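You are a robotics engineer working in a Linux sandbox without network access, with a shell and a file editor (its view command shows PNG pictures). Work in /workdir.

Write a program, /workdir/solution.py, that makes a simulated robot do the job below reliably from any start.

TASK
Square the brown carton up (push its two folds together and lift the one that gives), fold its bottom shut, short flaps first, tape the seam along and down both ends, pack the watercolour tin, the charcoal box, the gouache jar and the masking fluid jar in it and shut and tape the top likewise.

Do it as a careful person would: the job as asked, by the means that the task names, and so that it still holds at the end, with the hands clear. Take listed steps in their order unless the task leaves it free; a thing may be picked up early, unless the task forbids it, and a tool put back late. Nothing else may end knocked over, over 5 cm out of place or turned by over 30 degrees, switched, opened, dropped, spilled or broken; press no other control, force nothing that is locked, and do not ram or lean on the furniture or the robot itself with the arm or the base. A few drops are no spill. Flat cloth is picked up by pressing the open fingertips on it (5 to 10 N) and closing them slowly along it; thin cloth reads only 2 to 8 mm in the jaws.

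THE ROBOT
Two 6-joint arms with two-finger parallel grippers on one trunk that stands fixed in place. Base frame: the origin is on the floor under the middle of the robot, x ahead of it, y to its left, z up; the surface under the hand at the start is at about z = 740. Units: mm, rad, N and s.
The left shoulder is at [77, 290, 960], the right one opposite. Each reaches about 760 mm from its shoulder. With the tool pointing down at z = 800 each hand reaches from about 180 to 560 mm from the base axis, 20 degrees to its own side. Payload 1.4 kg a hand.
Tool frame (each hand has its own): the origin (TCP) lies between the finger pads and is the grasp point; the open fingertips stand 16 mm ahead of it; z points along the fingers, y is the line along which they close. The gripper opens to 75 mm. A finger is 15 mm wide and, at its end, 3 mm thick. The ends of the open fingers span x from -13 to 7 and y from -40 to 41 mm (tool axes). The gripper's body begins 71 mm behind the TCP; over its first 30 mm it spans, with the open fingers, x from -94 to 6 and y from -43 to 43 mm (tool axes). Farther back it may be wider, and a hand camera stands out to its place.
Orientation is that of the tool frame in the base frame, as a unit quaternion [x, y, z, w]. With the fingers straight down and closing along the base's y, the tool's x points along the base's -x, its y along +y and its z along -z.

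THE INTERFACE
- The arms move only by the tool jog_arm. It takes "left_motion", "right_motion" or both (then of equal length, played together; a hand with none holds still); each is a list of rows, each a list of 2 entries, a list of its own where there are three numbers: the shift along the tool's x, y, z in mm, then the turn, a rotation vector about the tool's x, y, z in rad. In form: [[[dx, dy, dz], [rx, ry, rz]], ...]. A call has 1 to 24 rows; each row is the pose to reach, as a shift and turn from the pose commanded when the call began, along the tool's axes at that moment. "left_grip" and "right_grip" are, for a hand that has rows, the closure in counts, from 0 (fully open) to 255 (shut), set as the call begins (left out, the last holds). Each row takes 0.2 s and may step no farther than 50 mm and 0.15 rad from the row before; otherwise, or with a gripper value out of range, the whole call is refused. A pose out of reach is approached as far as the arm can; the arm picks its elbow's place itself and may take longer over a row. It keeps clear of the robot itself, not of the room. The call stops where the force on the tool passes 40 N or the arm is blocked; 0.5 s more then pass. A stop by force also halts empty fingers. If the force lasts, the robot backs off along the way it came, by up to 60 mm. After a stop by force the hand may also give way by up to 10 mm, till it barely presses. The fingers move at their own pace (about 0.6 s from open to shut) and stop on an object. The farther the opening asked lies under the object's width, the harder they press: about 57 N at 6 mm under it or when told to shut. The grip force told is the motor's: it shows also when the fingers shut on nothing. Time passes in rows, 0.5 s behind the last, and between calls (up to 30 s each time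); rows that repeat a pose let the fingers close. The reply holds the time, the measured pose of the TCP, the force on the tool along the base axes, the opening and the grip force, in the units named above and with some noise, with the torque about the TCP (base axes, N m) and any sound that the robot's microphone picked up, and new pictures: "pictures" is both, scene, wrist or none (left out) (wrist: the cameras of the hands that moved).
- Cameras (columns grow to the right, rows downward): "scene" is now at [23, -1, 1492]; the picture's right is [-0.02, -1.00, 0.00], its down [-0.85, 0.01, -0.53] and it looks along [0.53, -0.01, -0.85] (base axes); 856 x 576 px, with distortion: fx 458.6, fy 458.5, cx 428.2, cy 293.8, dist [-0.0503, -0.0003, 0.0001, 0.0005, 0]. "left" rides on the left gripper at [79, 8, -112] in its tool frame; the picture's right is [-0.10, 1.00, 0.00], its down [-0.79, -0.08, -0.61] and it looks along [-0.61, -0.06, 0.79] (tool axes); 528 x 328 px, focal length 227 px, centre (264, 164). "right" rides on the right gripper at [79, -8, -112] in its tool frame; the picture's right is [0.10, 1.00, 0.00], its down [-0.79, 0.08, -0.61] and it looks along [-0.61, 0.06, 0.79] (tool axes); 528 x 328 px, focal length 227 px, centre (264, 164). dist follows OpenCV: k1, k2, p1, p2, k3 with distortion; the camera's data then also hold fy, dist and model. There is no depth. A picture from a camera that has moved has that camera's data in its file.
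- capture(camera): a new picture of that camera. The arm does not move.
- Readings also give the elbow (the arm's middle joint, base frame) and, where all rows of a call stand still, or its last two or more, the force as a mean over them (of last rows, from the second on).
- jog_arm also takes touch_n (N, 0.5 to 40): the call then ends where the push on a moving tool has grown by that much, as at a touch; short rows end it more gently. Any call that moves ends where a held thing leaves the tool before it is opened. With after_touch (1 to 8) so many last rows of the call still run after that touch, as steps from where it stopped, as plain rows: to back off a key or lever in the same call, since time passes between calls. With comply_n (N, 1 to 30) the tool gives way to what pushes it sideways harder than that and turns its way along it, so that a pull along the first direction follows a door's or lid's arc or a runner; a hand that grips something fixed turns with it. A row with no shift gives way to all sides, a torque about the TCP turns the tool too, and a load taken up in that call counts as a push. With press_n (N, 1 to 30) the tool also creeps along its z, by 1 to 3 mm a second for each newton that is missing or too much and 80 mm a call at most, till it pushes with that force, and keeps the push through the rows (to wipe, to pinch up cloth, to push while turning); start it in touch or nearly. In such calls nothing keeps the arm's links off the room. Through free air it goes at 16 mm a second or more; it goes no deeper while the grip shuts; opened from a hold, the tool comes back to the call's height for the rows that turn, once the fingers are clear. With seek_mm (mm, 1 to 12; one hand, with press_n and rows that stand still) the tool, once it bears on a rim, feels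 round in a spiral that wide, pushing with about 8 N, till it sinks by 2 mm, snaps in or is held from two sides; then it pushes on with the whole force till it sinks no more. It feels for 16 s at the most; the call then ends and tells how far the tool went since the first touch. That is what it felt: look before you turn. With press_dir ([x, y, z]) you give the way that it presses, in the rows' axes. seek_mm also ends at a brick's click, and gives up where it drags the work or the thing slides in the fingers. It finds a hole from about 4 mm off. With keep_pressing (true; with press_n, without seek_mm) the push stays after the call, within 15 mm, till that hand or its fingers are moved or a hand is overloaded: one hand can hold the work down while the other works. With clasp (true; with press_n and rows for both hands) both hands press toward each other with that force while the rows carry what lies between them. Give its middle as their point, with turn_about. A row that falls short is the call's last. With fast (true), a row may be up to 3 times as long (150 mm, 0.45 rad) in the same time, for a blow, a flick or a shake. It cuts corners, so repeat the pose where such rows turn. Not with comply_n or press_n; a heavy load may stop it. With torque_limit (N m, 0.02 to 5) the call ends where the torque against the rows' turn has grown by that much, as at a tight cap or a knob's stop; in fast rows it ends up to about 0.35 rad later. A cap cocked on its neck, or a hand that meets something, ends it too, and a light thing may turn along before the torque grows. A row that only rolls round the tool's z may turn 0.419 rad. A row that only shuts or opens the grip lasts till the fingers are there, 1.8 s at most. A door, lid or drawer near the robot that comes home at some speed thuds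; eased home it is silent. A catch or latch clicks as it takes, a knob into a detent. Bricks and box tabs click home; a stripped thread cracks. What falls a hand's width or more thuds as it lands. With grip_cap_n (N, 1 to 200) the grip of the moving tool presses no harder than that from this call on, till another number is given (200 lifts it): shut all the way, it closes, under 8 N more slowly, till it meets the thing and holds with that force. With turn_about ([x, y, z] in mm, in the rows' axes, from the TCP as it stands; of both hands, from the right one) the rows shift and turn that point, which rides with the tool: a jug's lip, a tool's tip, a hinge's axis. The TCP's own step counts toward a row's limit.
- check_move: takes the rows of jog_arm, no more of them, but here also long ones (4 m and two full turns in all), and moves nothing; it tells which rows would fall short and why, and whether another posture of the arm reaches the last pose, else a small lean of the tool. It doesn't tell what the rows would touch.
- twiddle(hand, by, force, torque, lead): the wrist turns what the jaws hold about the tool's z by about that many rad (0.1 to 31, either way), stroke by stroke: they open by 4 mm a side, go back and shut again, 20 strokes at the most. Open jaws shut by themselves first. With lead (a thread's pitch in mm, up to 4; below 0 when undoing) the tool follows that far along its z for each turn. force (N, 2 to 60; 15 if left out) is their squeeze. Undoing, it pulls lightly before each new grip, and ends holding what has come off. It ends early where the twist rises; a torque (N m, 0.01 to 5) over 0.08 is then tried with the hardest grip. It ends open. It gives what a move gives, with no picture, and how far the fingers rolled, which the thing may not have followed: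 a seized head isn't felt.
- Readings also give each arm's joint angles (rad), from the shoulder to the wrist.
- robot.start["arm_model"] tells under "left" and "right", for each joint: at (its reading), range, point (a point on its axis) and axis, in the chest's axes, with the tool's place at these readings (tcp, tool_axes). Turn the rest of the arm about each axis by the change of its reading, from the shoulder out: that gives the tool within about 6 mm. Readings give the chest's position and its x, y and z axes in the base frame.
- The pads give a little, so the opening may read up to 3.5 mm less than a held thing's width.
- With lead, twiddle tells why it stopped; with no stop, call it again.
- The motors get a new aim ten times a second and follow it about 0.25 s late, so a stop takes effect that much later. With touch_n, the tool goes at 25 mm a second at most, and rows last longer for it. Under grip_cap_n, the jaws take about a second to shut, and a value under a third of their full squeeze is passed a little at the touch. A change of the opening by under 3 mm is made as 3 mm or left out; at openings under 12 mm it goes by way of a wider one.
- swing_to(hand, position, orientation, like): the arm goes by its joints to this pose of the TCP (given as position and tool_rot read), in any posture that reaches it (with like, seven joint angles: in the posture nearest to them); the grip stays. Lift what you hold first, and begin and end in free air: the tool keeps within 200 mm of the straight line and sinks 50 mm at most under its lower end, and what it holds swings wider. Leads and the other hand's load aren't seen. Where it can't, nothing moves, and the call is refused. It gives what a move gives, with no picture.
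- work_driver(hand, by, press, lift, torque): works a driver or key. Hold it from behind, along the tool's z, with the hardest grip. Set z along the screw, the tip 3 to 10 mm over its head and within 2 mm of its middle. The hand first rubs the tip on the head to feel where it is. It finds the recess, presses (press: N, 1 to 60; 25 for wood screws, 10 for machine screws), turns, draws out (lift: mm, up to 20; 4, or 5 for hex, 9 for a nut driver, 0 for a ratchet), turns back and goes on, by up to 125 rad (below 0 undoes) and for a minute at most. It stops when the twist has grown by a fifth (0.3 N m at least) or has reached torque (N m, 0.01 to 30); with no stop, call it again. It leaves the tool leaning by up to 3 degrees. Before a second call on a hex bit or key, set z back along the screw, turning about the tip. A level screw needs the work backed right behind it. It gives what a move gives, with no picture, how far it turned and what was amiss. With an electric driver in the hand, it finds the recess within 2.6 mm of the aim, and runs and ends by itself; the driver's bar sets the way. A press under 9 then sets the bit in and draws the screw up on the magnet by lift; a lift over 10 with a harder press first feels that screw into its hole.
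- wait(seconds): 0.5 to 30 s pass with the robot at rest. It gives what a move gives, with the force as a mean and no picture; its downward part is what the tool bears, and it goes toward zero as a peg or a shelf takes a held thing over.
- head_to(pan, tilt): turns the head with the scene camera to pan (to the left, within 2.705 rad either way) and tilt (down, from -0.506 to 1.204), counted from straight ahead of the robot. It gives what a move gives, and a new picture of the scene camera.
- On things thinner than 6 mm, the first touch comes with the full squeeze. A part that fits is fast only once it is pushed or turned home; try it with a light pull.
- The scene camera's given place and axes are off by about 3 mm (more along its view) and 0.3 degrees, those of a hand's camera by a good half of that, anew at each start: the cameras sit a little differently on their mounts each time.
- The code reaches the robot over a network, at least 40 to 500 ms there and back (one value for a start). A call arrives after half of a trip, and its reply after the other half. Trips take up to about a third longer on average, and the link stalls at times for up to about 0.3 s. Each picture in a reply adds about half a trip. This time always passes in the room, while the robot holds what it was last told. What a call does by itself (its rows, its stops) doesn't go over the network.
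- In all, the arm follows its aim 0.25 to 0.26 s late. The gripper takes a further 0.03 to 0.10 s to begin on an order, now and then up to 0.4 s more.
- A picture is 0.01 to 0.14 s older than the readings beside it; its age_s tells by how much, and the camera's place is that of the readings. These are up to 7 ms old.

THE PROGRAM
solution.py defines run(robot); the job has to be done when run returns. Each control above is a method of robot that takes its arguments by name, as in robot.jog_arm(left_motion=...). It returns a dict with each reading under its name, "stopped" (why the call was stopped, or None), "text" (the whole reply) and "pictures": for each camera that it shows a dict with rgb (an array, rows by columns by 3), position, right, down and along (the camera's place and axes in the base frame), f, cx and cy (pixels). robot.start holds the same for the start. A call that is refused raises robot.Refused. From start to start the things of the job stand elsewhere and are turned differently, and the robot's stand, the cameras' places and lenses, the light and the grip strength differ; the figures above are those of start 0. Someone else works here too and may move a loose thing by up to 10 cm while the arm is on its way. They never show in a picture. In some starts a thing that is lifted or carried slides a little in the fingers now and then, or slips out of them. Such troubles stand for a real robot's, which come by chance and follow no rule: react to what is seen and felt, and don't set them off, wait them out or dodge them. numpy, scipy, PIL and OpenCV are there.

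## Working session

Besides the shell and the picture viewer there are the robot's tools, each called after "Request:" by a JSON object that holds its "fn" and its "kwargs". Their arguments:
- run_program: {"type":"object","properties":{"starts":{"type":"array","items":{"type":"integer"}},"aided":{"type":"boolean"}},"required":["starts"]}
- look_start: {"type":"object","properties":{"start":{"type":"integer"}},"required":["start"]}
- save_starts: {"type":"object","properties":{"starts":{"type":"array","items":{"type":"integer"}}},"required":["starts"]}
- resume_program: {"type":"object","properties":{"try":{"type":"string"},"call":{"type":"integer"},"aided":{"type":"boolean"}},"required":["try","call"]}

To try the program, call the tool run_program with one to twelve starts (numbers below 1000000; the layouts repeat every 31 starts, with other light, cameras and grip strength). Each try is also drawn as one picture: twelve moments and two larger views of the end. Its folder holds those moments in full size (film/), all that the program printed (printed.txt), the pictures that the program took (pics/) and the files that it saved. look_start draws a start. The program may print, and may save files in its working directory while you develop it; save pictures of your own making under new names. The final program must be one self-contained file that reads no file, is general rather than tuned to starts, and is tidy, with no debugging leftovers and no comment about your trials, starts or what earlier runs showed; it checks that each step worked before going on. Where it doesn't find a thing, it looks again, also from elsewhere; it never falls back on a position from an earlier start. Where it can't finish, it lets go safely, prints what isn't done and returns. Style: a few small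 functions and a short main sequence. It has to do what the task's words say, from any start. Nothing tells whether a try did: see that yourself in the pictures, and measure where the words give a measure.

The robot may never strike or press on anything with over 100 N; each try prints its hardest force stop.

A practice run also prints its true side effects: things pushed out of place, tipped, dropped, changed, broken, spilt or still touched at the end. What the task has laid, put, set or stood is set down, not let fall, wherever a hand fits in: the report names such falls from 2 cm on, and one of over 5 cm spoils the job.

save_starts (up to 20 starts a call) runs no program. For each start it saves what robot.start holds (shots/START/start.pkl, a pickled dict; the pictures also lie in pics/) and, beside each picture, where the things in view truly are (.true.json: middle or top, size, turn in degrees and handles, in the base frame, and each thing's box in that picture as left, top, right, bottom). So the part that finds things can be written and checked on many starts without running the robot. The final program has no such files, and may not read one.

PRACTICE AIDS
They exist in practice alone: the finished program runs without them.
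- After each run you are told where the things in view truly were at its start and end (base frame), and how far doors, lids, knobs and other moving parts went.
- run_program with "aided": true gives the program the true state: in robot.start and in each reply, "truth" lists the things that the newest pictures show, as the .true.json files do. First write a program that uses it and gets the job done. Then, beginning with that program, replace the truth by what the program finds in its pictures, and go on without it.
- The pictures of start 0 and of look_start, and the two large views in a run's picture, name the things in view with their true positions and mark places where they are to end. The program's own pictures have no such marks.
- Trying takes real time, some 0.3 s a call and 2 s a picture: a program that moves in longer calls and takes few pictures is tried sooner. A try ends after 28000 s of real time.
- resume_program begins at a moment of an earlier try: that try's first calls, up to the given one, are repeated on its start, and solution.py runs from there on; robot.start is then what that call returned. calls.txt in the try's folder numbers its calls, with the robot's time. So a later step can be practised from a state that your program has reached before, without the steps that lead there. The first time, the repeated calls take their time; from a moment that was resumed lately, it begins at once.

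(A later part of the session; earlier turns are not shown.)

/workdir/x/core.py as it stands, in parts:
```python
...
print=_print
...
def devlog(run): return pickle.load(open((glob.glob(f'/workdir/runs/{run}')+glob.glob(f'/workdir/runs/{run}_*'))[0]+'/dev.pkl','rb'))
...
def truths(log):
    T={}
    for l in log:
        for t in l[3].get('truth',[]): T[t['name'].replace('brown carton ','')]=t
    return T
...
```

```bash
cd /workdir; cat src/j_flaps.py src/k_tape.py src/l_pack.py src/y_main.py src/z_dev.py x/all.py
```

```text
# ---------------------------------------------------------------- the flaps

def arc(angle, radius, gap):
    """How far inward and upward of its hinge a point lies that keeps a gap behind a folded flap."""
    return radius * sin(angle) - gap * cos(angle), radius * cos(angle) + gap * sin(angle)


def at_short_flaps(rig, inward, height, tilt):
    top = rig.carton.top
    return rig.both(lambda side: fingertip(top, (-15, side * (101 - inward), height - 6), lean(15, -side * tilt)))


def on_short_flaps(rig, angle, force):
    return rig.both(lambda side: force * rig.carton.frame[:3, :3] @ (0, -side * cos(angle), -sin(angle)))


def see_flaps(rig, shorts=None, longs=None):
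    """Look how far the flaps are folded in, beginning with the angles that are expected."""
    spread = [10, 10, 5, 3, 0, 0, 0, 0]
    for first, angle in ((4, shorts), (6, longs)):
        if angle is not None:
            rig.carton.state[first:first + 2], spread[first:first + 2] = angle, (12, 12)
    rig.travel({arm: ASIDE for arm in rig.arms})
    return find(rig, "carton", spread).state[4:]


def open_short_flaps(rig):
    """Bend the short flaps outward, to make room for the hand."""
    approach(rig, "carton", lambda: [at_short_flaps(rig, 26, 110, 10)], 0)
    rig.move(at_short_flaps(rig, 24, 55, 10), settle=1)
    for angle, force in ((0, 1), (-25, 3), (-55, 4), (-85, 4), (-112, 4)):
        rig.move(at_short_flaps(rig, *arc(angle, 55, -4), 10), on_short_flaps(rig, angle, -force), step=12, hold=0)
    spy(rig, "open", 0)
    rig.relax(at_short_flaps(rig, *arc(-60, 55, -4), 10), step=15, hold=0)
    rig.move(at_short_flaps(rig, -15, 105, 10))
    if see_flaps(rig, shorts=-58)[:2].max() > -40:
        raise Trouble("the short flaps don't stay bent out")


def fold_short_flaps(rig):
    """Fold both short flaps in, and so far down that they spring back to level."""
    start = min(rig.carton.state[4:6].min(), 0)
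    outward, low = arc(start, 58, 24)
    approach(rig, "carton", lambda: [at_short_flaps(rig, outward - 22, low + 30, 35 - start / 3)], 0)
    rig.move(at_short_flaps(rig, outward, low, 35 - start / 3), settle=1)
    for angle in np.linspace(start, 140, 8):
        force = 3.5 * (angle > start)
        tilt = np.interp(angle, (-60, 0, 60, 140), (55, 35, 25, 18))
        rig.move(at_short_flaps(rig, *arc(angle, 56, np.interp(angle, (90, 140), (5, 0))), tilt),
                 on_short_flaps(rig, angle, force), step=12, hold=0)
    rig.move({arm: arm.goal for arm in rig.arms}, on_short_flaps(rig, 140, 10), hold=3)
    spy(rig, "shorts", 0)
    if max(arm.pose[2, 3] - arm.goal[2, 3] for arm in rig.arms) > 14:
        raise Trouble("the short flaps don't go down")
    rig.relax(at_short_flaps(rig, 45, -10, 18), step=15, hold=0)
    rig.move(at_short_flaps(rig, 45, 50, 25), hold=0)
    rig.move(at_short_flaps(rig, 25, 100, 35))
    if see_flaps(rig, shorts=92)[:2].min() < 60:
        raise Trouble("the short flaps don't stay folded")


def fold_long_flaps(rig):
    """Fold both long flaps down at once; they spring half way back."""
    def at_flaps(inward, height, along=0):
        return rig.both(lambda side: fingertip(rig.carton.top, (side * (inward - 71), side * along, height - 2),
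                                               lean(20, -side * 54, x=side * Y)))

    approach(rig, "carton", lambda: [at_flaps(-24, 98, 20)], 0)
    rig.move(at_flaps(-22, 56), settle=1)
    extra = rig.both(lambda side: np.zeros(3))
    for angle, force in ((0, 1), (8, 4), (18, 5.5), (30, 6), (42, 6), (55, 6), (68, 6), (80, 6), (90, 6), (92, 6)):
        push = {arm: extra[arm] + force * rig.carton.frame[:3, :3] @ (arm.side * cos(angle), 0, -sin(angle))
                for arm in rig.arms}
        rig.move(at_flaps(*arc(angle, 56, 6), angle / 12), push, step=12)
        spy(rig, "longs", angle)
        extra = {arm: extra[arm] + 0.15 * (arm.goal - arm.pose)[:3, 3] for arm in rig.arms}
    rig.relax(at_flaps(42, 78, 18), step=12, hold=0)
    rig.move(at_flaps(25, 90, 110))
    if see_flaps(rig, longs=49)[2:].min() < 35:
        raise Trouble("the long flaps don't stay folded")


# ---------------------------------------------------------------- taping

GUN_GRASP = shift(-48, -17.5, 25) @ Ry(-15) @ pointing(-UP, x=X)


def gun_parks(rig):
    """Places where the gun lies turned so that the right hand can take it for taping, clear of the carton."""
    boxes = rig.boxes(but=["tape gun"])[1:] + [Box(rig.work @ Rz(55), (-160, 0), (-235, -100), (0, 200))]
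    balls, places = np.array(rig.gun.bulk), []
    for x, y, yaw in itertools.product(range(390, 471, 20), range(-510, -400, 20), (50, 60, 70)):
        place = spot(x, y, yaw)
        gap = min((box.distance(at(place, balls[:, :3])) - balls[:, 3]).min() for box in boxes)
        if gap > 0 and x > rig.front + 55 and room(rig, rig.right, place @ GUN_GRASP, "tape gun") > 5:
            places.append((abs(x - 430) / 80 + abs(yaw - 60) / 30 - min(gap, 35) / 20, place))
    return sorted(places, key=lambda place: place[0])


def take_gun(rig):
    """Take the gun for taping; if it doesn't lie right for that, turn it first."""
    hand = rig.right
    if room(rig, hand, rig.gun.frame @ GUN_GRASP, "tape gun") < 0:
        origin = move_thing(rig, "tape gun", lambda: gun_parks(rig))
        rig.gun_home = origin if abs(yaw_of(origin) - yaw_of(rig.gun_home)) < 30 else rig.gun_home
    approach(rig, "tape gun", lambda: [{hand: hover(rig.gun.frame @ GUN_GRASP)}], 75)
    pick(rig, hand, "tape gun", GUN_GRASP, GUN_GRASP)
    spy(rig, "gun", 0)


def hold_shut(rig):
    """Press both long flaps down with the left hand's open fingers, at the end of the seam that is taped last."""
    def astride(height):
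        return {rig.left: fingertip(rig.carton.top, (0, 70, height), pointing(heading(-90, 45), x=-UP), (7, 0, 16))}

    approach(rig, "carton", lambda: [astride(95)], 75)
    rig.move(astride(70), settle=1)
    for height, force, width in ((45, 1, 75), (30, 5, 70), (15, 8, 60), (0, 12, 50)):
        rig.move(astride(height), {rig.left: -force * UP}, step=8, grips={rig.left: width})
    rig.carton.state[4:] = 90
    if not sight(rig, "carton", [rig.look()], (8, 8, 4, 2, 0, 0, 0, 0), reach=0):
        raise Trouble("the flaps aren't held shut")


def hold_aside(rig):
    """Shift the left hand from the seam to the far flap, out of the gun's way."""
    def on_flap(*point):
        return fingertip(rig.carton.top, point, pointing(heading(-150, 45), x=Y))

    rig.relax({rig.left: up(rig.left.goal, 25)})
    rig.move({rig.left: [on_flap(60, 70, 40), on_flap(52, 20, 15)]}, settle=1, grips={rig.left: 0})
    rig.move({rig.left: on_flap(52, 20, 0)}, step=6, hold=0)
    rig.move({rig.left: rig.left.goal}, {rig.left: -12 * UP})


def lay_tape(rig):
    """Roll the gun up one end wall, along the seam and down the other wall, and part the tape."""
    hand, top = rig.right, rig.carton.top
    hand.point = at(inv(hand.grasp), Gun.ROLLER)

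    def pose(y, z, tilt):
        return top @ shift(0, y, z) @ Rx(tilt) @ pointing(-X, x=-UP) @ shift(*-Gun.ROLLER) @ hand.grasp

    def roll(y, z, tilt, along=0, down=0, **options):
        rig.move({hand: pose(y, z, tilt)}, {hand: top[:3, :3] @ (0, along, -down)}, step=6, angle=0.05, **options)
        check_hold(hand, "tape gun")
        spy(rig, "roll", (y, z, tilt, *at(inv(top) @ hand.pose, hand.point)))
        return at(inv(top) @ hand.pose, hand.point)

    rig.travel({hand: pose(-175, 0, 10)})
    rig.move({hand: pose(-135, -45, 10)}, settle=1)
    roll(-114, -45, 10, 1)
    roll(-114, -45, 10, 5, hold=3)
    roll(-114, -16, 10, 4)
    for z in range(-8, 25, 4):
        if roll(-114, z, 10, 1.2)[1] > -109:
            break
    roll(-104, 13, 5)
    roll(-101, 12, 5, 0, 4)
    roll(-15, 12, -10, 0.5, 4)
    hold_aside(rig)
    roll(50, 12, -30, 0.5, 4)
    roll(90, 12, -56, 0.5, 3)
    for y in range(94, 135, 4):
        if roll(y, 12, -56, 0.5, 1.5)[2] < 8:
            break
    roll(y, -1, -56)
    roll(114, -5, -56, -1)
    roll(114, -5, -56, -4, hold=2)
    roll(114, -48, -56, -4)
    roll(114, -8, -56, -3)
    roll(135, -20, -56)
    rig.move({hand: [pose(140, 50, -25), pose(-100, 80, 0)]})
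    spy(rig, "parted", 0)


def tape_seam(rig):
    swivel(rig, 55)
    take_gun(rig)
    hold_shut(rig)
    lay_tape(rig)
    put(rig, rig.right, "tape gun", rig.gun.frame)
    rig.relax({rig.left: up(rig.left.goal, 60)})
    rig.right.point = TIP
    if see_flaps(rig, longs=90)[2:].min() < 80:
        raise Trouble("the tape doesn't hold the flaps")


def return_gun(rig):
    move_thing(rig, "tape gun", lambda: [(0, rig.gun_home)])


# ---------------------------------------------------------------- packing

# Each item's place across and along the carton, and where along it the fingers hold it.
SLOTS = {"watercolour tin": (29, 25, -33), "charcoal box": (-33, 25, -31),
         "gouache jar": (29, -68, 0), "masking fluid jar": (-29, -68, 0)}
FLOOR, TILT = 8, 16


def packing_place(rig):
    """Where the carton's length points to the right shoulder, which lets the upright hand fit in."""
    x, y = max(410, rig.front + 105), -185
    return spot(x, y, np.degrees(np.arctan2(y + 300, x - 60)) - 90)


def upright_grasp(rig, name, frame):
    """How the right hand can take an item for packing if it lies at this frame: the room it has, and its pose."""
    item = rig.things[name]
    held = shift(SLOTS[name][2], 0, max(20, item.height - 14)) @ pointing(-UP, x=-X)
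    poses = [Rz(azimuth) @ held for azimuth in range(0, 360, item.period or 30)]
    gaps = [room(rig, rig.right, frame @ T, name) for T in poses]
    best = int(np.argmax([min(gap, 15) + 5 * min(rig.right.slack(frame @ T), 0.5) for gap, T in zip(gaps, poses)]))
    return gaps[best], poses[best], held


def handover_places(rig, name):
    near = [entry for entry in free_places(rig, name, []) if np.hypot(*(entry[1][:2, 3] - (60, -300))) < 475]
    return list(itertools.islice((entry for entry in near[:500] if upright_grasp(rig, name, entry[1])[0] > 12), 60))


def pack(rig, name):
    """Bring an item within the right hand's reach, and set it down in its place in the carton."""
    item, hand, (across, along, _) = rig.things[name], rig.right, SLOTS[name]

    def choose():
        if upright_grasp(rig, name, item.frame)[0] < 2:
            move_thing(rig, name, lambda: handover_places(rig, name))
        _, shut, held = upright_grasp(rig, name, item.frame)
        return {hand: hover(item.frame @ shut), rig.left: ASIDE}, shut, held

    def slot():
        lifted = shift(across, along, FLOOR + item.width / 2 * sin(TILT))
        return rig.carton.frame @ lifted @ Ry(-TILT * np.sign(across)) @ Rz(90) @ hand.grasp

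    def mouth(height):
        return up(slot() @ shift(z=-100), height)

    pick(rig, hand, name, *approach(rig, name, choose, 75)[1:])
    approach(rig, "carton", lambda: [{hand: mouth(75)}])
    rig.move({hand: mouth(0)}, settle=1)
    check_hold(hand, name)
    spy(rig, "mouth", 0)
    rig.move({hand: slot()}, step=12, hold=2)
    spy(rig, "slot", 0)
    hand.held = None
    rig.grip({hand: item.width + 11})
    rig.move({hand: [mouth(0), mouth(75)]}, step=18)
    item.expect(rig.carton.frame @ shift(across, along) @ Rz(90))
    item.level = FLOOR
    rig.known.add(name)
    seen = sight(rig, name, [rig.look(hand), rig.look()], reach=0)
    rig.known.discard(name)
    spy(rig, "packed", seen)


# ---------------------------------------------------------------- the job

def let_go(rig):
    """Set down what the hands hold, and take them out of the way."""
    for arm in rig.arms:
        arm.anchor()
        arm.point = TIP
        if arm.held and arm.width > arm.held.width - 7:
            rig.move({arm: up(arm.goal, TABLE + arm.grasp[2, 3] - arm.goal[2, 3])}, step=10)
        arm.held = None
    rig.grip(rig.both(lambda side: 75))
    rig.move({arm: hover(arm.goal, 50) for arm in rig.arms})
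    rig.travel({arm: ASIDE for arm in rig.arms})


def attempt(rig, step, *arguments):
    """Do a step; after a trouble, let go, look at everything anew and try again."""
    for tries_left in (2, 1, 0):
        try:
            return step(rig, *arguments)
        except Trouble as trouble:
            print(f"{step.__name__}: {trouble}")
            let_go(rig)
            if not tries_left:
                raise
            view = rig.look()
            for name, thing in rig.things.items():
                if not thing.level:
                    sight(rig, name, [view], reach=250)


def get_ready(rig):
    calibrate(rig, survey(rig))


def steps(rig):
    close = [(fold_short_flaps,), (fold_long_flaps,), (tape_seam,)]
    yield from [(get_ready,), (square_up,), (tip_over,), *close, (swivel, 0), (tip_over,), (tip_over,)]
    yield from [(open_short_flaps,), (lead_by_flap, packing_place(rig)), *((pack, name) for name in ITEMS)]
    yield from [(lead_by_flap, rig.work), *close, (return_gun,)]

# ======================================================================= DEV LAYER (not in the final program)
import pickle, os, base64, time, traceback
np.set_printoptions(precision=1, suppress=True, linewidth=220)
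TRUTH = {}
DEV = dict(n=0, log=[], snaps={}, pics=0, arms=[], text=[])
_print = print


def print(*a, end='\n'):
    DEV['text'].append(' '.join(map(str, a)))
    if globals().get('DRY'): _print(*a)



class Spy:
    def __init__(s, robot):
        s.robot, s.start = robot, robot.start
        s.Refused = getattr(robot, 'Refused', RuntimeError)
        s.note(robot.start)

    def note(s, r):
        DEV['last'] = r
        for t in r.get('truth', []):
            TRUTH[t['name'].replace('brown carton ', '')] = t

    def __getattr__(s, name):
        def call(**kw):
            r = getattr(s.robot, name)(**kw)
            DEV['n'] += 1
            s.note(r)
            small = {k: v for k, v in kw.items() if 'motion' not in k}
            DEV['log'].append((DEV['n'], name, small, {k: v for k, v in r.items() if k not in ('pictures', 'text')}))
            if name == 'jog_arm' and 'rig' in DEV:
                DEV['arms'].append((DEV['n'], [(a.name, a.want, a.sense, a.bias, a.push, bool(a.held), a.goal, a.offset, a.base) for a in DEV['rig'].arms if a.name + '_motion' in kw]))
            return r
        return call


def snap(rig, tag):
    robot, rig.robot = rig.robot, None
    DEV['snaps'][tag] = (DEV['n'], None if globals().get('DRY') else Pick((rig, TRUTH)))
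    rig.robot = robot
    print('SNAP', tag, DEV['n'], 't=%.0f' % next((l[3]['clock'] for l in DEV['log'][::-1] if 'clock' in l[3]), 0))


def show(rig, tag=''):
    o = f"{tag} #{DEV['n']}"
    I = lambda v: ','.join('%d' % round(x) for x in v)
    r = next((l[3] for l in DEV['log'][::-1] if 'clock' in l[3]), None)
    for a in rig.arms:
        T, G = a.pose, a.goal
        o += f" | {a.name[0]} p {I(T[:3,3])} off {I(T[:3,3]-G[:3,3])} deg {I(np.degrees(turn_of(T@inv(G))))} F {I(r[a.name+'_contact_force']) if r else ''} w {a.width:.0f}"
    print(o)


def dev_run(robot, main):
    spy = Spy(robot)
    if STATE:
        DEV['n'], blob = STATE[0], base64.b64decode(STATE[1])
        rig, old = Unpick(blob)
        TRUTH.update({**old, **TRUTH})
        rig.robot = spy
    else:
        rig = Rig(spy)
    DEV['rig'] = rig
    try:
        main(rig)
    except Exception as e:
        print('ERR', repr(e), [f'{f.name}:{f.lineno}' for f in traceback.extract_tb(e.__traceback__)[1:]])
    finally:
        rig.look()
        pickle.dump({k: v for k, v in DEV.items() if k not in ('last', 'rig')}, open('dev.pkl', 'wb'))
        open('log.txt', 'w').write('\n'.join(DEV['text']) + '\n')
        _print(DEV['text'][-1][:200], 'cpu %.0f' % time.process_time())
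        robot.head_to(pan=2.5, tilt=-0.5)


class _P(pickle.Pickler):
    def persistent_id(s, o):
        return o.__name__ if isinstance(o, type) and globals().get(o.__name__) is o and o.__module__ == Rig.__module__ else None


class _U(pickle.Unpickler):
    def persistent_load(s, name):
        return globals()[name]


def Pick(o):
    import io
    f = io.BytesIO(); _P(f).dump(o); return f.getvalue()


def Unpick(b):
    import io
    return _U(io.BytesIO(b)).load()




def true_states():
    T, o = TRUTH, {}
    if 'inside' in T:
        t = T['inside']; m = np.array([*t['top'][:2], 0.]) + 45 * heading(t['yaw'] + 90, 0) + 70 * heading(t['yaw'], 0)
        o['carton'] = [m[0], m[1], wrap(t['yaw'] + 90)]
    for k, n, d in (('tape gun', 'red tape gun', 0),) + tuple((n, n, 90) for n in ITEMS):
        if n in T: o[k] = [*T[n]['centre'][:2], T[n]['yaw'] + d]
    return o


def errors(rig, tag='', names=None):
    t = true_states()
    print(tag, 'ERRS', ' '.join('%s %s' % (k[:4], ','.join('%.0f' % v for v in [*(rig.things[k].state[:2] - t[k][:2]), wrap(rig.things[k].state[2] - t[k][2], rig.things[k].period or 1e-3)])) for k in t if not names or k in names))


def flaps(tag=''):
    T = TRUTH
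    print(tag, '#%d' % DEV['n'], ' '.join(''.join(w[0] if w != 'bottom' else '_' for w in k.split()) + ':%d' % t['now'] for k, t in sorted(T.items()) if 'now' in t and abs(t['now']) > 3 and k not in ('back wall', 'right wall')), T.get('inside', {}).get('top'), T.get('inside', {}).get('yaw'), 'tilt', T.get('brown carton', {}).get('tilt'))


def spy(rig, tag, value):
    if globals().get('DRY'): return
    if tag == 'roll':
        heard, rig.heard = rig.heard, []
        return print('  roll #%d' % DEV['n'], ','.join('%d' % round(v) for v in value[:3]), '->', ','.join('%d' % round(v) for v in value[3:]), heard or '')
    if tag in SPY:
        rig.look(rig.right) if tag in ('gun', 'mouth', 'slot') else rig.look()
        flaps(f'  {tag} {value}')
    show(rig, f'  {tag} {value}')
    if tag == 'parted': print('  heard', rig.heard)


SPY = 'square', 'gun', 'slot', 'open', 'shorts', 'longs', 'parted'


def carton_error(rig):
    c, t = rig.carton, TRUTH.get('inside')
    print('  carton', c.state, 'standing' * c.standing, 'sealed' * c.sealed)
    flaps('  true')


def job(rig, last=99, retry=True):
    first = int(STATE[2]) if STATE else 0
    for i, (step, *arguments) in enumerate(steps(rig)):
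        if first <= i <= last:
            snap(rig, str(i))
            print('STEP', i, step.__name__, *[a for a in arguments if np.ndim(a) == 0])
            attempt(rig, step, *arguments) if retry else step(rig, *arguments)
            carton_error(rig)
    snap(rig, str(last + 1))
    print('DONE')
def experiment(rig):
    job(rig, 99, retry=False)
```

```bash
cd /workdir; cat x/core.py x/dry2.py x/dryall.sh x/lg.py x/f1.py; ls runs | tail -12; cat runs/071_start5*/log.txt | cut -c1-200 | tail -60
```

```text
# offline import of the program's parts
import glob,sys,pickle,json
for _f in sorted(glob.glob('/workdir/src/[a-z]_*.py')): exec(compile(open(_f).read(),_f,'exec'))
from PIL import Image,ImageDraw
print=_print
def loadpic(f):
    f=f[:-4] if f.endswith('.png') else f
    c=json.load(open(f+'.json')); c['rgb']=np.array(Image.open(f+'.png').convert('RGB')); return c
def devlog(run): return pickle.load(open((glob.glob(f'/workdir/runs/{run}')+glob.glob(f'/workdir/runs/{run}_*'))[0]+'/dev.pkl','rb'))
def rundir(run): return (glob.glob(f'/workdir/runs/{run}')+glob.glob(f'/workdir/runs/{run}_*'))[0]
def sheet(ims,cols,out='/workdir/x/a.png',scale=1):
    ims=[cv2.resize(i,None,fx=scale,fy=scale,interpolation=cv2.INTER_AREA) if scale!=1 else i for i in ims]
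    ims=[np.dstack([i]*3) if i.ndim==2 else i for i in ims]
    h,w=max(i.shape[0] for i in ims),max(i.shape[1] for i in ims); S=np.zeros((h*-(-len(ims)//cols),w*cols,3),np.uint8)
    for k,i in enumerate(ims): S[k//cols*h:k//cols*h+i.shape[0],k%cols*w:k%cols*w+i.shape[1]]=i
    Image.fromarray(S).save(out)
SURVEY=(0,1,2,3,4,5,7,8,10,12,14,19)
def truths(log):
    T={}
    for l in log:
        for t in l[3].get('truth',[]): T[t['name'].replace('brown carton ','')]=t
    return T
def true_states(T):
    o={}
    t=T['inside']; m=np.array([*t['top'][:2],0.])+45*heading(t['yaw']+90,0)+70*heading(t['yaw'],0); o['carton']=[m[0],m[1],t['yaw']+90]
    for k,n,d in (('gun','red tape gun',0),('watercolour tin',)*2+(90,),('charcoal box',)*2+(90,),('gouache jar',)*2+(0,),('masking fluid jar',)*2+(0,),('leaflet','carton leaflet',90)):
        if n in T: o[k]=[*T[n]['centre'][:2],T[n]['yaw']+d]
    return o
def draw(rgb,view,camera,parts,colour=None,k=1):
    places=outline(view,camera,parts)
    for p in view.project(points_at(parts,places),camera): cv2.circle(rgb,tuple(np.int32((p+.5)*k)),1,(0,255,0),-1)
def arms_at(reading):
    arms=Arm('left'),Arm('right')
    for a in arms: a.read(reading)
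    return arms
def pictures(d):
    log=pickle.load(open(d+'/dev.pkl','rb'))['log']; out=[]; last=None
    F=[f for f in sorted(glob.glob(d+'/pics/*.png'),key=lambda f:int(os.path.basename(f).split('_')[0])) if not os.path.basename(f).startswith('000')]
    for n,name,kw,r in log:
        if 'left_width' in r: last=r
        if name in ('capture','head_to'):
            f=F.pop(0); assert f.endswith(kw.get('camera','scene')+'.png'),(f,kw); out.append((n,kw.get('camera','scene'),f,last,r))
    return out,log
def survey_pics(s,run='063'):
    P,log=pictures(f'/workdir/runs/{run}_start{s}')
    return [(c,loadpic(f),last) for n,c,f,last,r in P],truths(log)
def fake(n):
    st=pickle.load(open(f'/workdir/shots/{n}/start.pkl','rb')); tr=pickle.load(open('/workdir/x/lay.pkl','rb'))[n]
    class Ro: start=st
    rig=Rig(Ro()); fx,ly=tr['edges']; rig.front=50*round(fx/50); rig.left_edge=50*round(ly/50)
    if n in (6,15,17,20,27): rig.front,rig.left_edge={6:(250,250),15:(200,150),17:(250,200),20:(250,150),27:(350,350)}[n]
    tr.setdefault('gun',[rig.front+220,rig.left_edge-790,10]); tr['tape gun']=tr['gun']
    for k,t in rig.things.items(): t.state[:3]=tr[k]; rig.known.add(k)
    l=tr.get('leaflet',[rig.front+480,tr['carton'][1],0]); sheet_=spot(*l)@shift(-96)
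    rig.fixed+=[Box(sheet_@Ry(29.5),(-4,200),(-215,215),(-10,310)),Box(np.eye(4),(rig.front+85,1200),(-1500,rig.left_edge-960),(0,930))]
    for a in rig.arms: a.q=ASIDE.copy(); a.anchor()
    rig.back=at(sheet_,patch([0],(-210,210),0))[:,0].min(); rig.gun_home=rig.things['tape gun'].frame
    rig.work=spot(max(410,rig.front+70),np.clip(rig.gun_home[1,3]+420,-125,-40))
    return rig
# kinematic dry run of the whole job on true layouts, with collision warnings: dry2.py n [n...]
import core,sys,time
from core import *
core.DRY=True; P=core._print
def go(n):
    rig=fake(n); st=rig.robot.start; clock=[0]; warn={}; now=['']
    class R:
        start=st
        def __getattr__(s,k):
            def f(**kw):
                clock[0]+=0.2*max([len(v) for k,v in kw.items() if 'motion' in k]+[0])+.7
                for a in rig.arms:
                    if a.name+'_grip' in kw:
                        a.width=75*(1-kw[a.name+'_grip']/255); fr=sys._getframe(); names=[]
                        while fr: names.append(fr.f_code.co_name); fr=fr.f_back
                        if 'pick' in names: a.width=min((t for k,t in rig.things.items() if k!='carton'),key=lambda t:np.hypot(*(t.state[:2]-a.goal[:2,3]))).width-1
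                        elif 'lead_by_flap' in names and a.width<1: a.width=3
                    a.q=a.want
                return dict(stopped=None)
            return f
    rig.robot=R(); rig.look=lambda arm=None:None
    def sight(rig,name,*a,**k): rig.known.add(name); return True
    core.sight=sight; core.feel_table=lambda rig,poses: rig.move(poses); core.print=lambda *a,**k:None
    old=core.Arm.aim
    def aim(a,T):
        r=old(a,T); fr=sys._getframe(); names=[]
        while fr: names.append(fr.f_code.co_name); fr=fr.f_back
        where=next(k for k in names if k not in ('aim','move','relax','grip','follow','<dictcomp>','<listcomp>','roll','shear'))
        def note(k,v,lim):
            key=now[0],where,a.name[0],k
            if v<lim and v<warn.get(key,(99,))[0]: warn[key]=(round(float(v),2 if k=='slack' else None),[int(x) for x in T[:3,3]])
        note('slack',a.slack(T),0.03)
        if where!='travel':
            c,rad=a.balls(a.want); c,rad=c[3:],rad[3:]
            for k,b in zip(('trunk','pole','shL','shR','leaflet','kit'),rig.fixed[1:]): note(k,(b.distance(c)-rad).min(),5)
            for k in rig.known-{'carton'}:
                if where not in('pick','put') and not rig.things[k].level: note(k[:5],min((b.distance(c)-rad).min() for b in rig.things[k].boxes()),0)
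        return r
    core.Arm.aim=aim; t0=time.time()
    try:
        for i,(step,*args) in enumerate(steps(rig)):
            now[0]=i
            if i: step(rig,*args)
    except Trouble as e: warn['FAIL',now[0]]=str(e),[f.name for f in traceback.extract_tb(e.__traceback__)[1:]]
    core.Arm.aim=old
    P(n,'t=%d cpu %d'%(clock[0],time.time()-t0),'; '.join(' '.join(map(str,k))+' '+str(v) for k,v in warn.items()),flush=True)
for n in sys.argv[1:]: go(int(n))
cd /workdir/x; python3 dry2.py $(seq 0 2 30) > /tmp/d0 2>&1 & python3 dry2.py $(seq 1 2 30) > /tmp/d1 2>&1; wait; sort -n /tmp/d0 /tmp/d1 | sed 's/[0-9]* lay_tape r trunk ([^)]*);*//g; s/[0-9]* p[a-z]* r kit ([^)]*);*//g' | cut -c1-330
# lg.py RUN_startN from to : calls with readings
import sys,pickle,numpy as np
L=pickle.load(open(f'/workdir/runs/{sys.argv[1]}/dev.pkl','rb'))['log']
a,b=int(sys.argv[2]),int(sys.argv[3]); I=lambda v:','.join('%d'%round(x) for x in v)
for n,name,kw,r in L:
    if a<=n<=b:
        o=f'{n} {name} {kw or ""}'
        if 'clock' in r: o+=f" t{r['clock']:.0f}"+''.join(f" | {h[0]} {I(r[h+'_position'])} F {I(r[h+'_contact_force'])} w{r[h+'_width']:.1f} g{r[h+'_grip_force']:.0f}" for h in ('left','right') if h+'_position' in r and (len(sys.argv)<5 or h[0] in sys.argv[4]))
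        print(o,r.get('heard') or '',r.get('stopped') or '')
def experiment(rig):
    L, R = rig.left, rig.right
    def look(tag):
        rig.look(); flaps(tag); show(rig, '     ')
    def go(arm, angle, force=3.5, tilt=18, **kw):
        rig.move({arm: at_short_flaps(rig, *arc(angle, 56, np.interp(angle, (90, 140), (5, 0))), tilt)[arm]}, {arm: on_short_flaps(rig, angle, force)[arm]}, step=12, **kw)
    def free(arm):
        rig.relax({arm: at_short_flaps(rig, 45, -10, 18)[arm]}, step=15, hold=0)
        rig.move({arm: at_short_flaps(rig, 45, 25, 18)[arm]}, step=15)
    rig.travel(at_short_flaps(rig, 45, 60, 22), rig.both(lambda s: 0))
    rig.move(at_short_flaps(rig, 45, 25, 18), settle=1)
    for a in (100, 120, 140): go(L, a, hold=0)
    for k in range(5):
        for a in (100, 120, 140): go(R, a, hold=0)
        free(R)
        look(f'cycle {k}')
    free(L); look('left after long hold')
    for arm in (L,):
        for a, t in ((100, 18), (120, 18), (140, 12), (160, 0)): go(arm, a, tilt=t, hold=1)
        look('deep'); go(arm, 130, 0, 12); free(arm); look('rest')
    for f in (8, 14):
        for a in (100, 120, 140): go(R, a, hold=0)
        rig.move({R: R.goal}, {R: -f * UP}, hold=3); look(f'down {f}'); free(R); look('rest')
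069_start1
069_start12
069_start5
069_start8
070_start1
071_start0
071_start1
071_start12
071_start19
071_start5
071_start8
072_start1
  true #359 b_f:90 f_f:90 l_f:89 ltf:-58 lw:89 r_f:89 rtf:-55 [451.0, -121.0, 878.0] -90.0 tilt 90
SNAP 10 359 t=519
STEP 10 lead_by_flap
  carton [ 402.5 -186.7  -71.8   90.3  -59.5  -56.1    0.     0. ] standing sealed
  true #371 b_f:89 f_f:90 l_f:89 ltf:-58 lw:89 r_f:89 rtf:-55 [408.0, -184.0, 748.0] -161.0 tilt 90
SNAP 11 371 t=540
STEP 11 pack watercolour tin
  mouth 0 #403 | l p 221,585,1005 off 0,-1,0 deg 0,0,0 F 1,0,-1 w 75 | r p 396,-187,870 off 1,1,0 deg 0,0,0 F 2,0,-1 w 50
  slot 0 #405 b_f:89 f_f:90 l_f:89 ltf:-58 lw:89 r_f:89 rtf:-55 [408.0, -183.0, 748.0] -161.0 tilt 90
  slot 0 #405 | l p 221,585,1005 off 0,-1,0 deg 0,0,0 F 2,0,-1 w 75 | r p 402,-215,776 off -1,-1,2 deg 0,0,0 F 0,0,0 w 50
  packed True #409 | l p 221,586,1006 off 0,0,0 deg 0,0,0 F 0,1,-1 w 75 | r p 396,-189,947 off 2,-2,1 deg 0,0,0 F 0,-2,-1 w 61
  carton [ 403.5 -188.6  -71.2   90.3  -59.5  -56.1    0.     0. ] standing sealed
  true #409 b_f:89 f_f:90 l_f:89 ltf:-58 lw:89 r_f:89 rtf:-55 [408.0, -182.0, 748.0] -161.0 tilt 90
SNAP 12 409 t=605
STEP 12 pack charcoal box
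  mouth 0 #440 | l p 221,586,1008 off 0,0,2 deg 0,0,0 F -1,0,0 w 75 | r p 399,-188,870 off 2,0,2 deg 0,0,0 F -3,-1,-1 w 34
  slot 0 #442 b_f:89 f_f:90 l_f:89 ltf:-58 lw:89 r_f:89 rtf:-55 [408.0, -182.0, 748.0] -161.0 tilt 90
  slot 0 #442 | l p 221,586,1008 off 0,0,3 deg 0,0,0 F -1,0,-2 w 75 | r p 389,-164,775 off 1,-2,2 deg 0,0,0 F -1,-1,3 w 34
  packed True #446 | l p 221,586,1008 off 0,0,3 deg 0,0,0 F 1,0,0 w 75 | r p 397,-188,944 off 0,-1,0 deg 0,0,0 F 0,-1,-1 w 47
  carton [ 402.6 -185.8  -71.2   90.3  -59.5  -56.1    0.     0. ] standing sealed
  true #446 b_f:89 f_f:90 l_f:89 ltf:-58 lw:89 r_f:89 rtf:-55 [408.0, -182.0, 748.0] -161.0 tilt 90
SNAP 13 446 t=661
STEP 13 pack gouache jar
  mouth 0 #459 | l p 221,586,1009 off 0,0,4 deg 1,0,0 F 0,0,0 w 75 | r p 338,-204,879 off 1,1,2 deg 0,0,0 F 0,2,-1 w 43
  slot 0 #461 b_f:89 f_f:90 l_f:89 ltf:-58 lw:89 r_f:89 rtf:-55 [408.0, -182.0, 748.0] -161.0 tilt 90
  slot 0 #461 | l p 221,587,1010 off 0,1,5 deg 1,0,0 F 0,0,-1 w 75 | r p 345,-231,782 off -2,-1,0 deg 0,0,0 F 0,1,-1 w 43
  packed True #465 | l p 221,587,1010 off 0,1,5 deg 1,0,0 F 0,0,0 w 75 | r p 338,-206,953 off 1,-2,1 deg 0,0,0 F 0,0,-1 w 56
  carton [ 403.4 -186.9  -70.1   90.3  -59.5  -56.1    0.     0. ] standing sealed
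  true #465 b_f:89 f_f:90 l_f:89 ltf:-58 lw:89 r_f:89 rtf:-55 [408.0, -182.0, 748.0] -161.0 tilt 90
SNAP 14 465 t=688
STEP 14 pack masking fluid jar
  mouth 0 #478 | l p 221,587,1011 off 0,1,5 deg 1,0,0 F -2,0,-1 w 75 | r p 344,-216,878 off 2,0,1 deg 0,0,0 F 0,1,-1 w 39
  slot 0 #480 b_f:89 f_f:90 l_f:89 ltf:-58 lw:89 r_f:89 rtf:-56 [408.0, -182.0, 748.0] -161.0 tilt 90
  slot 0 #480 | l p 221,587,1011 off 0,1,5 deg 1,0,0 F 0,1,0 w 75 | r p 327,-188,779 off -5,2,-1 deg 1,2,0 F 0,0,1 w 39
  packed False #484 | l p 221,587,1011 off 0,1,6 deg 1,0,0 F 0,0,0 w 75 | r p 344,-216,952 off 3,0,0 deg 0,0,0 F 1,0,0 w 52
  carton [ 403.5 -186.8  -70.1   90.3  -59.5  -56.1    0.     0. ] standing sealed
  true #484 b_f:90 f_f:90 l_f:89 ltf:-58 lw:89 r_f:89 rtf:-55 [408.0, -182.0, 748.0] -161.0 tilt 90
SNAP 15 484 t=713
STEP 15 lead_by_flap
  carton [ 406.6 -118.8    0.5   90.3  -59.5  -56.1    0.     0. ] standing sealed
  true #494 b_f:90 f_f:90 l_f:89 ltf:-58 lw:89 r_f:89 rtf:-55 [411.0, -116.0, 748.0] -90.0 tilt 90
SNAP 16 494 t=729
STEP 16 fold_short_flaps
  shorts 0 #510 b_f:90 f_f:90 l_f:89 ltf:145 lw:89 r_f:89 rtf:138 [411.0, -116.0, 748.0] -90.0 tilt 90
  shorts 0 #510 | l p 386,-43,805 off -2,7,-7 deg 2,0,0 F 0,-7,8 w 0 | r p 380,-190,809 off -8,-1,-3 deg 0,2,0 F 0,7,14 w 0
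  carton [ 406.1 -118.2    0.2   90.4   92.3   91.2    0.     0. ] standing sealed
  true #515 b_f:90 f_f:90 l_f:89 ltf:82 lw:89 r_f:89 rtf:77 [411.0, -116.0, 748.0] -90.0 tilt 90
SNAP 17 515 t=759
STEP 17 fold_long_flaps
  longs 0 #524 b_f:90 f_f:90 ftf:3 l_f:89 ltf:82 lw:89 r_f:89 rtf:77 [411.0, -116.0, 748.0] -90.0 tilt 90
  longs 0 #524 | l p 331,-110,920 off 4,-4,11 deg -1,-1,0 F -3,2,0 w 0 | r p 485,-132,913 off 5,0,4 deg 0,-1,0 F 4,0,1 w 0
  longs 8 #526 b_f:90 btf:7 f_f:90 ftf:12 l_f:89 ltf:82 lw:89 r_f:89 rtf:77 [411.0, -116.0, 748.0] -90.0 tilt 90
  longs 8 #526 | l p 338,-105,912 off 4,0,2 deg 0,0,1 F -4,1,2 w 0 | r p 473,-131,912 off 0,1,2 deg 1,0,0 F 6,0,2 w 0
  longs 18 #528 b_f:90 btf:10 f_f:90 ftf:16 l_f:89 ltf:82 lw:89 r_f:89 rtf:77 [411.0, -116.0, 748.0] -90.0 tilt 90
  longs 18 #528 | l p 338,-103,902 off -6,2,-6 deg 1,2,-1 F -6,1,2 w 0 | r p 463,-132,910 off 1,1,2 deg 0,0,0 F 8,0,2 w 0
  longs 30 #530 b_f:90 btf:11 f_f:90 ftf:16 l_f:89 ltf:82 lw:89 r_f:89 rtf:77 [411.0, -116.0, 748.0] -90.0 tilt 90
  longs 30 #530 | l p 338,-104,896 off -17,-1,-9 deg 1,3,-2 F -10,2,4 w 0 | r p 461,-133,909 off 10,1,5 deg 0,-3,0 F 10,1,4 w 0
  longs 42 #532 b_f:90 btf:11 f_f:90 ftf:17 l_f:89 ltf:82 lw:89 r_f:89 rtf:77 [411.0, -116.0, 748.0] -90.0 tilt 90
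  longs 42 #532 | l p 341,-105,893 off -25,-3,-6 deg 1,5,-3 F -14,4,7 w 0 | r p 461,-135,909 off 19,0,10 deg 0,-5,0 F 13,1,6 w 0
ERR Trouble('a move ended early: stopped in row 3 (right hand): the arm was blocked; the commanded pose is now the measured one') ['experiment:1737', 'job:1732', 'fold_long_flaps:1362', 'move:401', 's
```

```bash
cd /workdir; cat runs/072_start1/log.txt | cut -c1-170; cd x; python3 -c "
from core import *
L=devlog('071_start5')['log']; T=truths(L)
for k,t in T.items(): print(k,{a:b for a,b in t.items() if a not in('name','box')})
" | cut -c1-330
```

```text
cycle 0 #137 l_f:139 lw:87 r_f:81 [409.0, -64.0, 906.0] -92.0 tilt 90
      #137 | l p 389,0,879 off -5,8,-1 deg 2,1,0 F 1,-2,3 w 0 | r p 390,-136,950 off 0,2,2 deg 0,0,0 F 0,0,-1 w 0
cycle 1 #143 l_f:139 lw:87 r_f:84 [409.0, -64.0, 906.0] -92.0 tilt 90
      #143 | l p 390,1,880 off -4,8,0 deg 2,1,0 F 1,-2,3 w 0 | r p 391,-137,947 off 0,1,-1 deg 0,0,0 F 0,0,-1 w 0
cycle 2 #149 l_f:139 lw:87 r_f:95 [409.0, -64.0, 906.0] -92.0 tilt 90
      #149 | l p 390,0,879 off -4,8,-1 deg 2,1,0 F 1,-1,2 w 0 | r p 390,-137,946 off -1,1,-1 deg 0,0,0 F -1,1,-1 w 0
cycle 3 #155 l_f:139 lw:87 r_f:96 [410.0, -64.0, 906.0] -92.0 tilt 90
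      #155 | l p 390,0,880 off -4,8,0 deg 1,1,0 F 1,-2,2 w 0 | r p 389,-136,948 off -2,2,0 deg 0,0,0 F 0,0,-1 w 0
cycle 4 #161 l_f:139 lw:87 r_f:92 [410.0, -65.0, 906.0] -91.0 tilt 90
      #161 | l p 391,1,880 off -3,9,0 deg 2,1,0 F 1,-1,1 w 0 | r p 389,-137,948 off -1,1,0 deg 0,0,0 F -1,0,-1 w 0
left after long hold #164 l_f:82 lw:87 r_f:86 [414.0, -56.0, 906.0] -93.0 tilt 90
      #164 | l p 393,-17,947 off 0,0,0 deg 0,0,0 F 0,1,-1 w 0 | r p 389,-137,947 off -2,1,0 deg 0,0,0 F 0,0,0 w 0
deep #169 l_f:120 lw:88 r_f:86 [414.0, -31.0, 906.0] -95.0 tilt 90
      #169 | l p 392,18,873 off -2,13,2 deg 2,1,0 F -1,2,1 w 0 | r p 390,-136,949 off -1,2,1 deg 0,0,0 F 0,0,-1 w 0
rest #173 l_f:82 lw:87 r_f:86 [414.0, -31.0, 906.0] -95.0 tilt 90
      #173 | l p 393,-16,946 off 0,0,-2 deg 0,0,0 F -2,0,0 w 0 | r p 390,-137,949 off -1,1,1 deg 0,0,0 F -1,1,-1 w 0
down 8 #178 l_f:82 lw:87 r_f:86 [414.0, -31.0, 906.0] -95.0 tilt 90
      #178 | l p 394,-16,947 off 0,0,0 deg 0,0,0 F 0,0,-2 w 0 | r p 374,-162,855 off -16,-15,-25 deg -4,5,0 F -1,0,1 w 0
rest #181 l_f:82 lw:87 r_f:86 [414.0, -31.0, 906.0] -95.0 tilt 90
      #181 | l p 394,-17,948 off 0,0,0 deg 0,0,0 F 0,1,-1 w 0 | r p 391,-140,946 off 0,-2,-2 deg -1,0,0 F -1,0,0 w 0
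down 14 #186 l_f:82 lw:87 r_f:86 [414.0, -31.0, 906.0] -95.0 tilt 90
      #186 | l p 394,-17,949 off 1,0,1 deg 0,0,0 F -1,0,-1 w 0 | r p 362,-168,842 off -29,-21,-38 deg -6,7,0 F 0,0,0 w 0
rest #189 l_f:82 lw:87 r_f:86 [414.0, -31.0, 906.0] -95.0 tilt 90
      #189 | l p 395,-16,949 off 2,0,2 deg 0,0,0 F 1,0,-1 w 0 | r p 391,-141,946 off 0,-3,-2 deg -1,0,0 F 0,0,-2 w 0
brown carton {'centre': [484.0, -126.0, 792.0], 'size': [200.0, 101.0, 4.0], 'yaw': -94.0, 'tilt': 90, 'foot_top_z': [742.0, 843.0]}
watercolour tin {'centre': [440.0, -92.0, 758.0], 'size': [50.0, 115.0, 22.0], 'yaw': 2.0, 'tilt': 0, 'foot_top_z': [747.0, 769.0]}
inside {'top': [411.0, -116.0, 748.0], 'size': [188.0, 128.0], 'yaw': -90.0}
charcoal box {'centre': [381.0, -97.0, 760.0], 'size': [36.0, 110.0, 26.0], 'yaw': -1.0, 'tilt': 0, 'foot_top_z': [747.0, 773.0]}
gouache jar {'centre': [430.0, -189.0, 769.0], 'size': [45.0, 45.0, 42.0], 'yaw': 96.0, 'tilt': 89, 'foot_top_z': [739.0, 800.0]}
masking fluid jar {'centre': [384.0, -197.0, 768.0], 'size': [41.0, 41.0, 42.0], 'yaw': 100.0, 'tilt': 0, 'foot_top_z': [747.0, 789.0]}
back bottom flap {'centre': [375.0, -117.0, 742.0], 'handles': [[402.0, -150.0, 742.0]], 'moves': 'turns', 'axis': [0.0, -1.0, 0.0], 'pivot': [339.0, -118.0, 742.0], 'now': 90.0, 'shut_open': [90.0, 0.0]}
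red tape gun {'centre': [440.0, -506.0, 769.0], 'size': [307.0, 125.0, 58.0], 'yaw': 51.0, 'tilt': 0, 'foot_top_z': [740.0, 798.0], 'handles': [[395.0, -590.0, 769.0]]}
back wall {'centre': [340.0, -117.0, 792.0], 'moves': 'turns', 'axis': [0.0, 0.0, -1.0], 'pivot': [335.0, -217.0, 792.0], 'now': 90.7, 'shut_open': [90.0, 0.0]}
front bottom flap {'centre': [447.0, -116.0, 742.0], 'handles': [[419.0, -83.0, 742.0]], 'moves': 'turns', 'axis': [-0.01, 1.0, 0.0], 'pivot': [482.0, -115.0, 742.0], 'now': 90.0, 'shut_open': [90.0, 0.0]}
back top flap {'centre': [347.0, -118.0, 878.0], 'handles': [[353.0, -118.0, 905.0]], 'moves': 'turns', 'axis': [0.07, 1.0, 0.0], 'pivot': [340.0, -117.0, 843.0], 'now': 11.5, 'shut_open': [90.0, 0.0]}
left bottom flap {'centre': [410.0, -51.0, 745.0], 'handles': [[388.0, -79.0, 745.0]], 'moves': 'turns', 'axis': [-1.0, -0.01, 0.0], 'pivot': [410.0, -15.0, 746.0], 'now': 89.7, 'shut_open': [90.0, 0.0]}
left wall {'centre': [419.0, -20.0, 792.0], 'moves': 'turns', 'axis': [0.0, 0.0, -1.0], 'pivot': [349.0, -17.0, 792.0], 'now': 89.3, 'shut_open': [90.0, 0.0]}
frame side {'centre': [322.0, -854.0, 827.0], 'size': [30.0, 40.0, 158.0], 'yaw': -90.0, 'tilt': 0, 'foot_top_z': [748.0, 906.0]}
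wooden holder {'centre': [322.0, -888.0, 753.0], 'size': [130.0, 70.0, 26.0], 'yaw': -90.0, 'tilt': 0, 'foot_top_z': [740.0, 766.0]}
glazing sheet {'centre': [475.0, -880.0, 808.0], 'size': [170.0, 3.0, 120.0], 'yaw': -90.0, 'tilt': 2, 'foot_top_z': [748.0, 868.0]}
front top flap {'centre': [475.0, -125.0, 878.0], 'handles': [[469.0, -125.0, 904.0]], 'moves': 'turns', 'axis': [-0.07, -1.0, 0.0], 'pivot': [484.0, -126.0, 843.0], 'now': 14.0, 'shut_open': [90.0, 0.0]}
left top flap {'centre': [417.0, -55.0, 844.0], 'handles': [[415.0, -82.0, 848.0]], 'moves': 'turns', 'axis': [1.0, -0.06, 0.0], 'pivot': [419.0, -20.0, 839.0], 'now': 82.2, 'shut_open': [90.0, 0.0]}
carton leaflet {'centre': [712.0, -334.0, 873.0], 'size': [420.0, 193.0, 265.0], 'yaw': -95.0, 'tilt': 0, 'foot_top_z': [740.0, 1005.0]}
right top flap {'centre': [407.0, -188.0, 846.0], 'handles': [[409.0, -161.0, 852.0]], 'moves': 'turns', 'axis': [-1.0, 0.06, 0.0], 'pivot': [405.0, -223.0, 839.0], 'now': 78.4, 'shut_open': [90.0, 0.0]}
right wall {'centre': [405.0, -223.0, 792.0], 'moves': 'turns', 'axis': [0.0, 0.0, -1.0], 'pivot': [475.0, -225.0, 792.0], 'now': 89.3, 'shut_open': [90.0, 0.0]}
right bottom flap {'centre': [411.0, -183.0, 745.0], 'handles': [[432.0, -155.0, 745.0]], 'moves': 'turns', 'axis': [1.0, 0.02, 0.0], 'pivot': [411.0, -218.0, 746.0], 'now': 89.7, 'shut_open': [90.0, 0.0]}
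slotted stand {'centre': [507.0, -880.0, 754.0], 'size': [120.0, 100.0, 28.0], 'yaw': -90.0, 'tilt': 0, 'foot_top_z': [740.0, 768.0]}
small picture {'centre': [535.0, -880.0, 808.0], 'size': [170.0, 3.0, 120.0], 'yaw': -90.0, 'tilt': 2, 'foot_top_z': [748.0, 868.0]}
```

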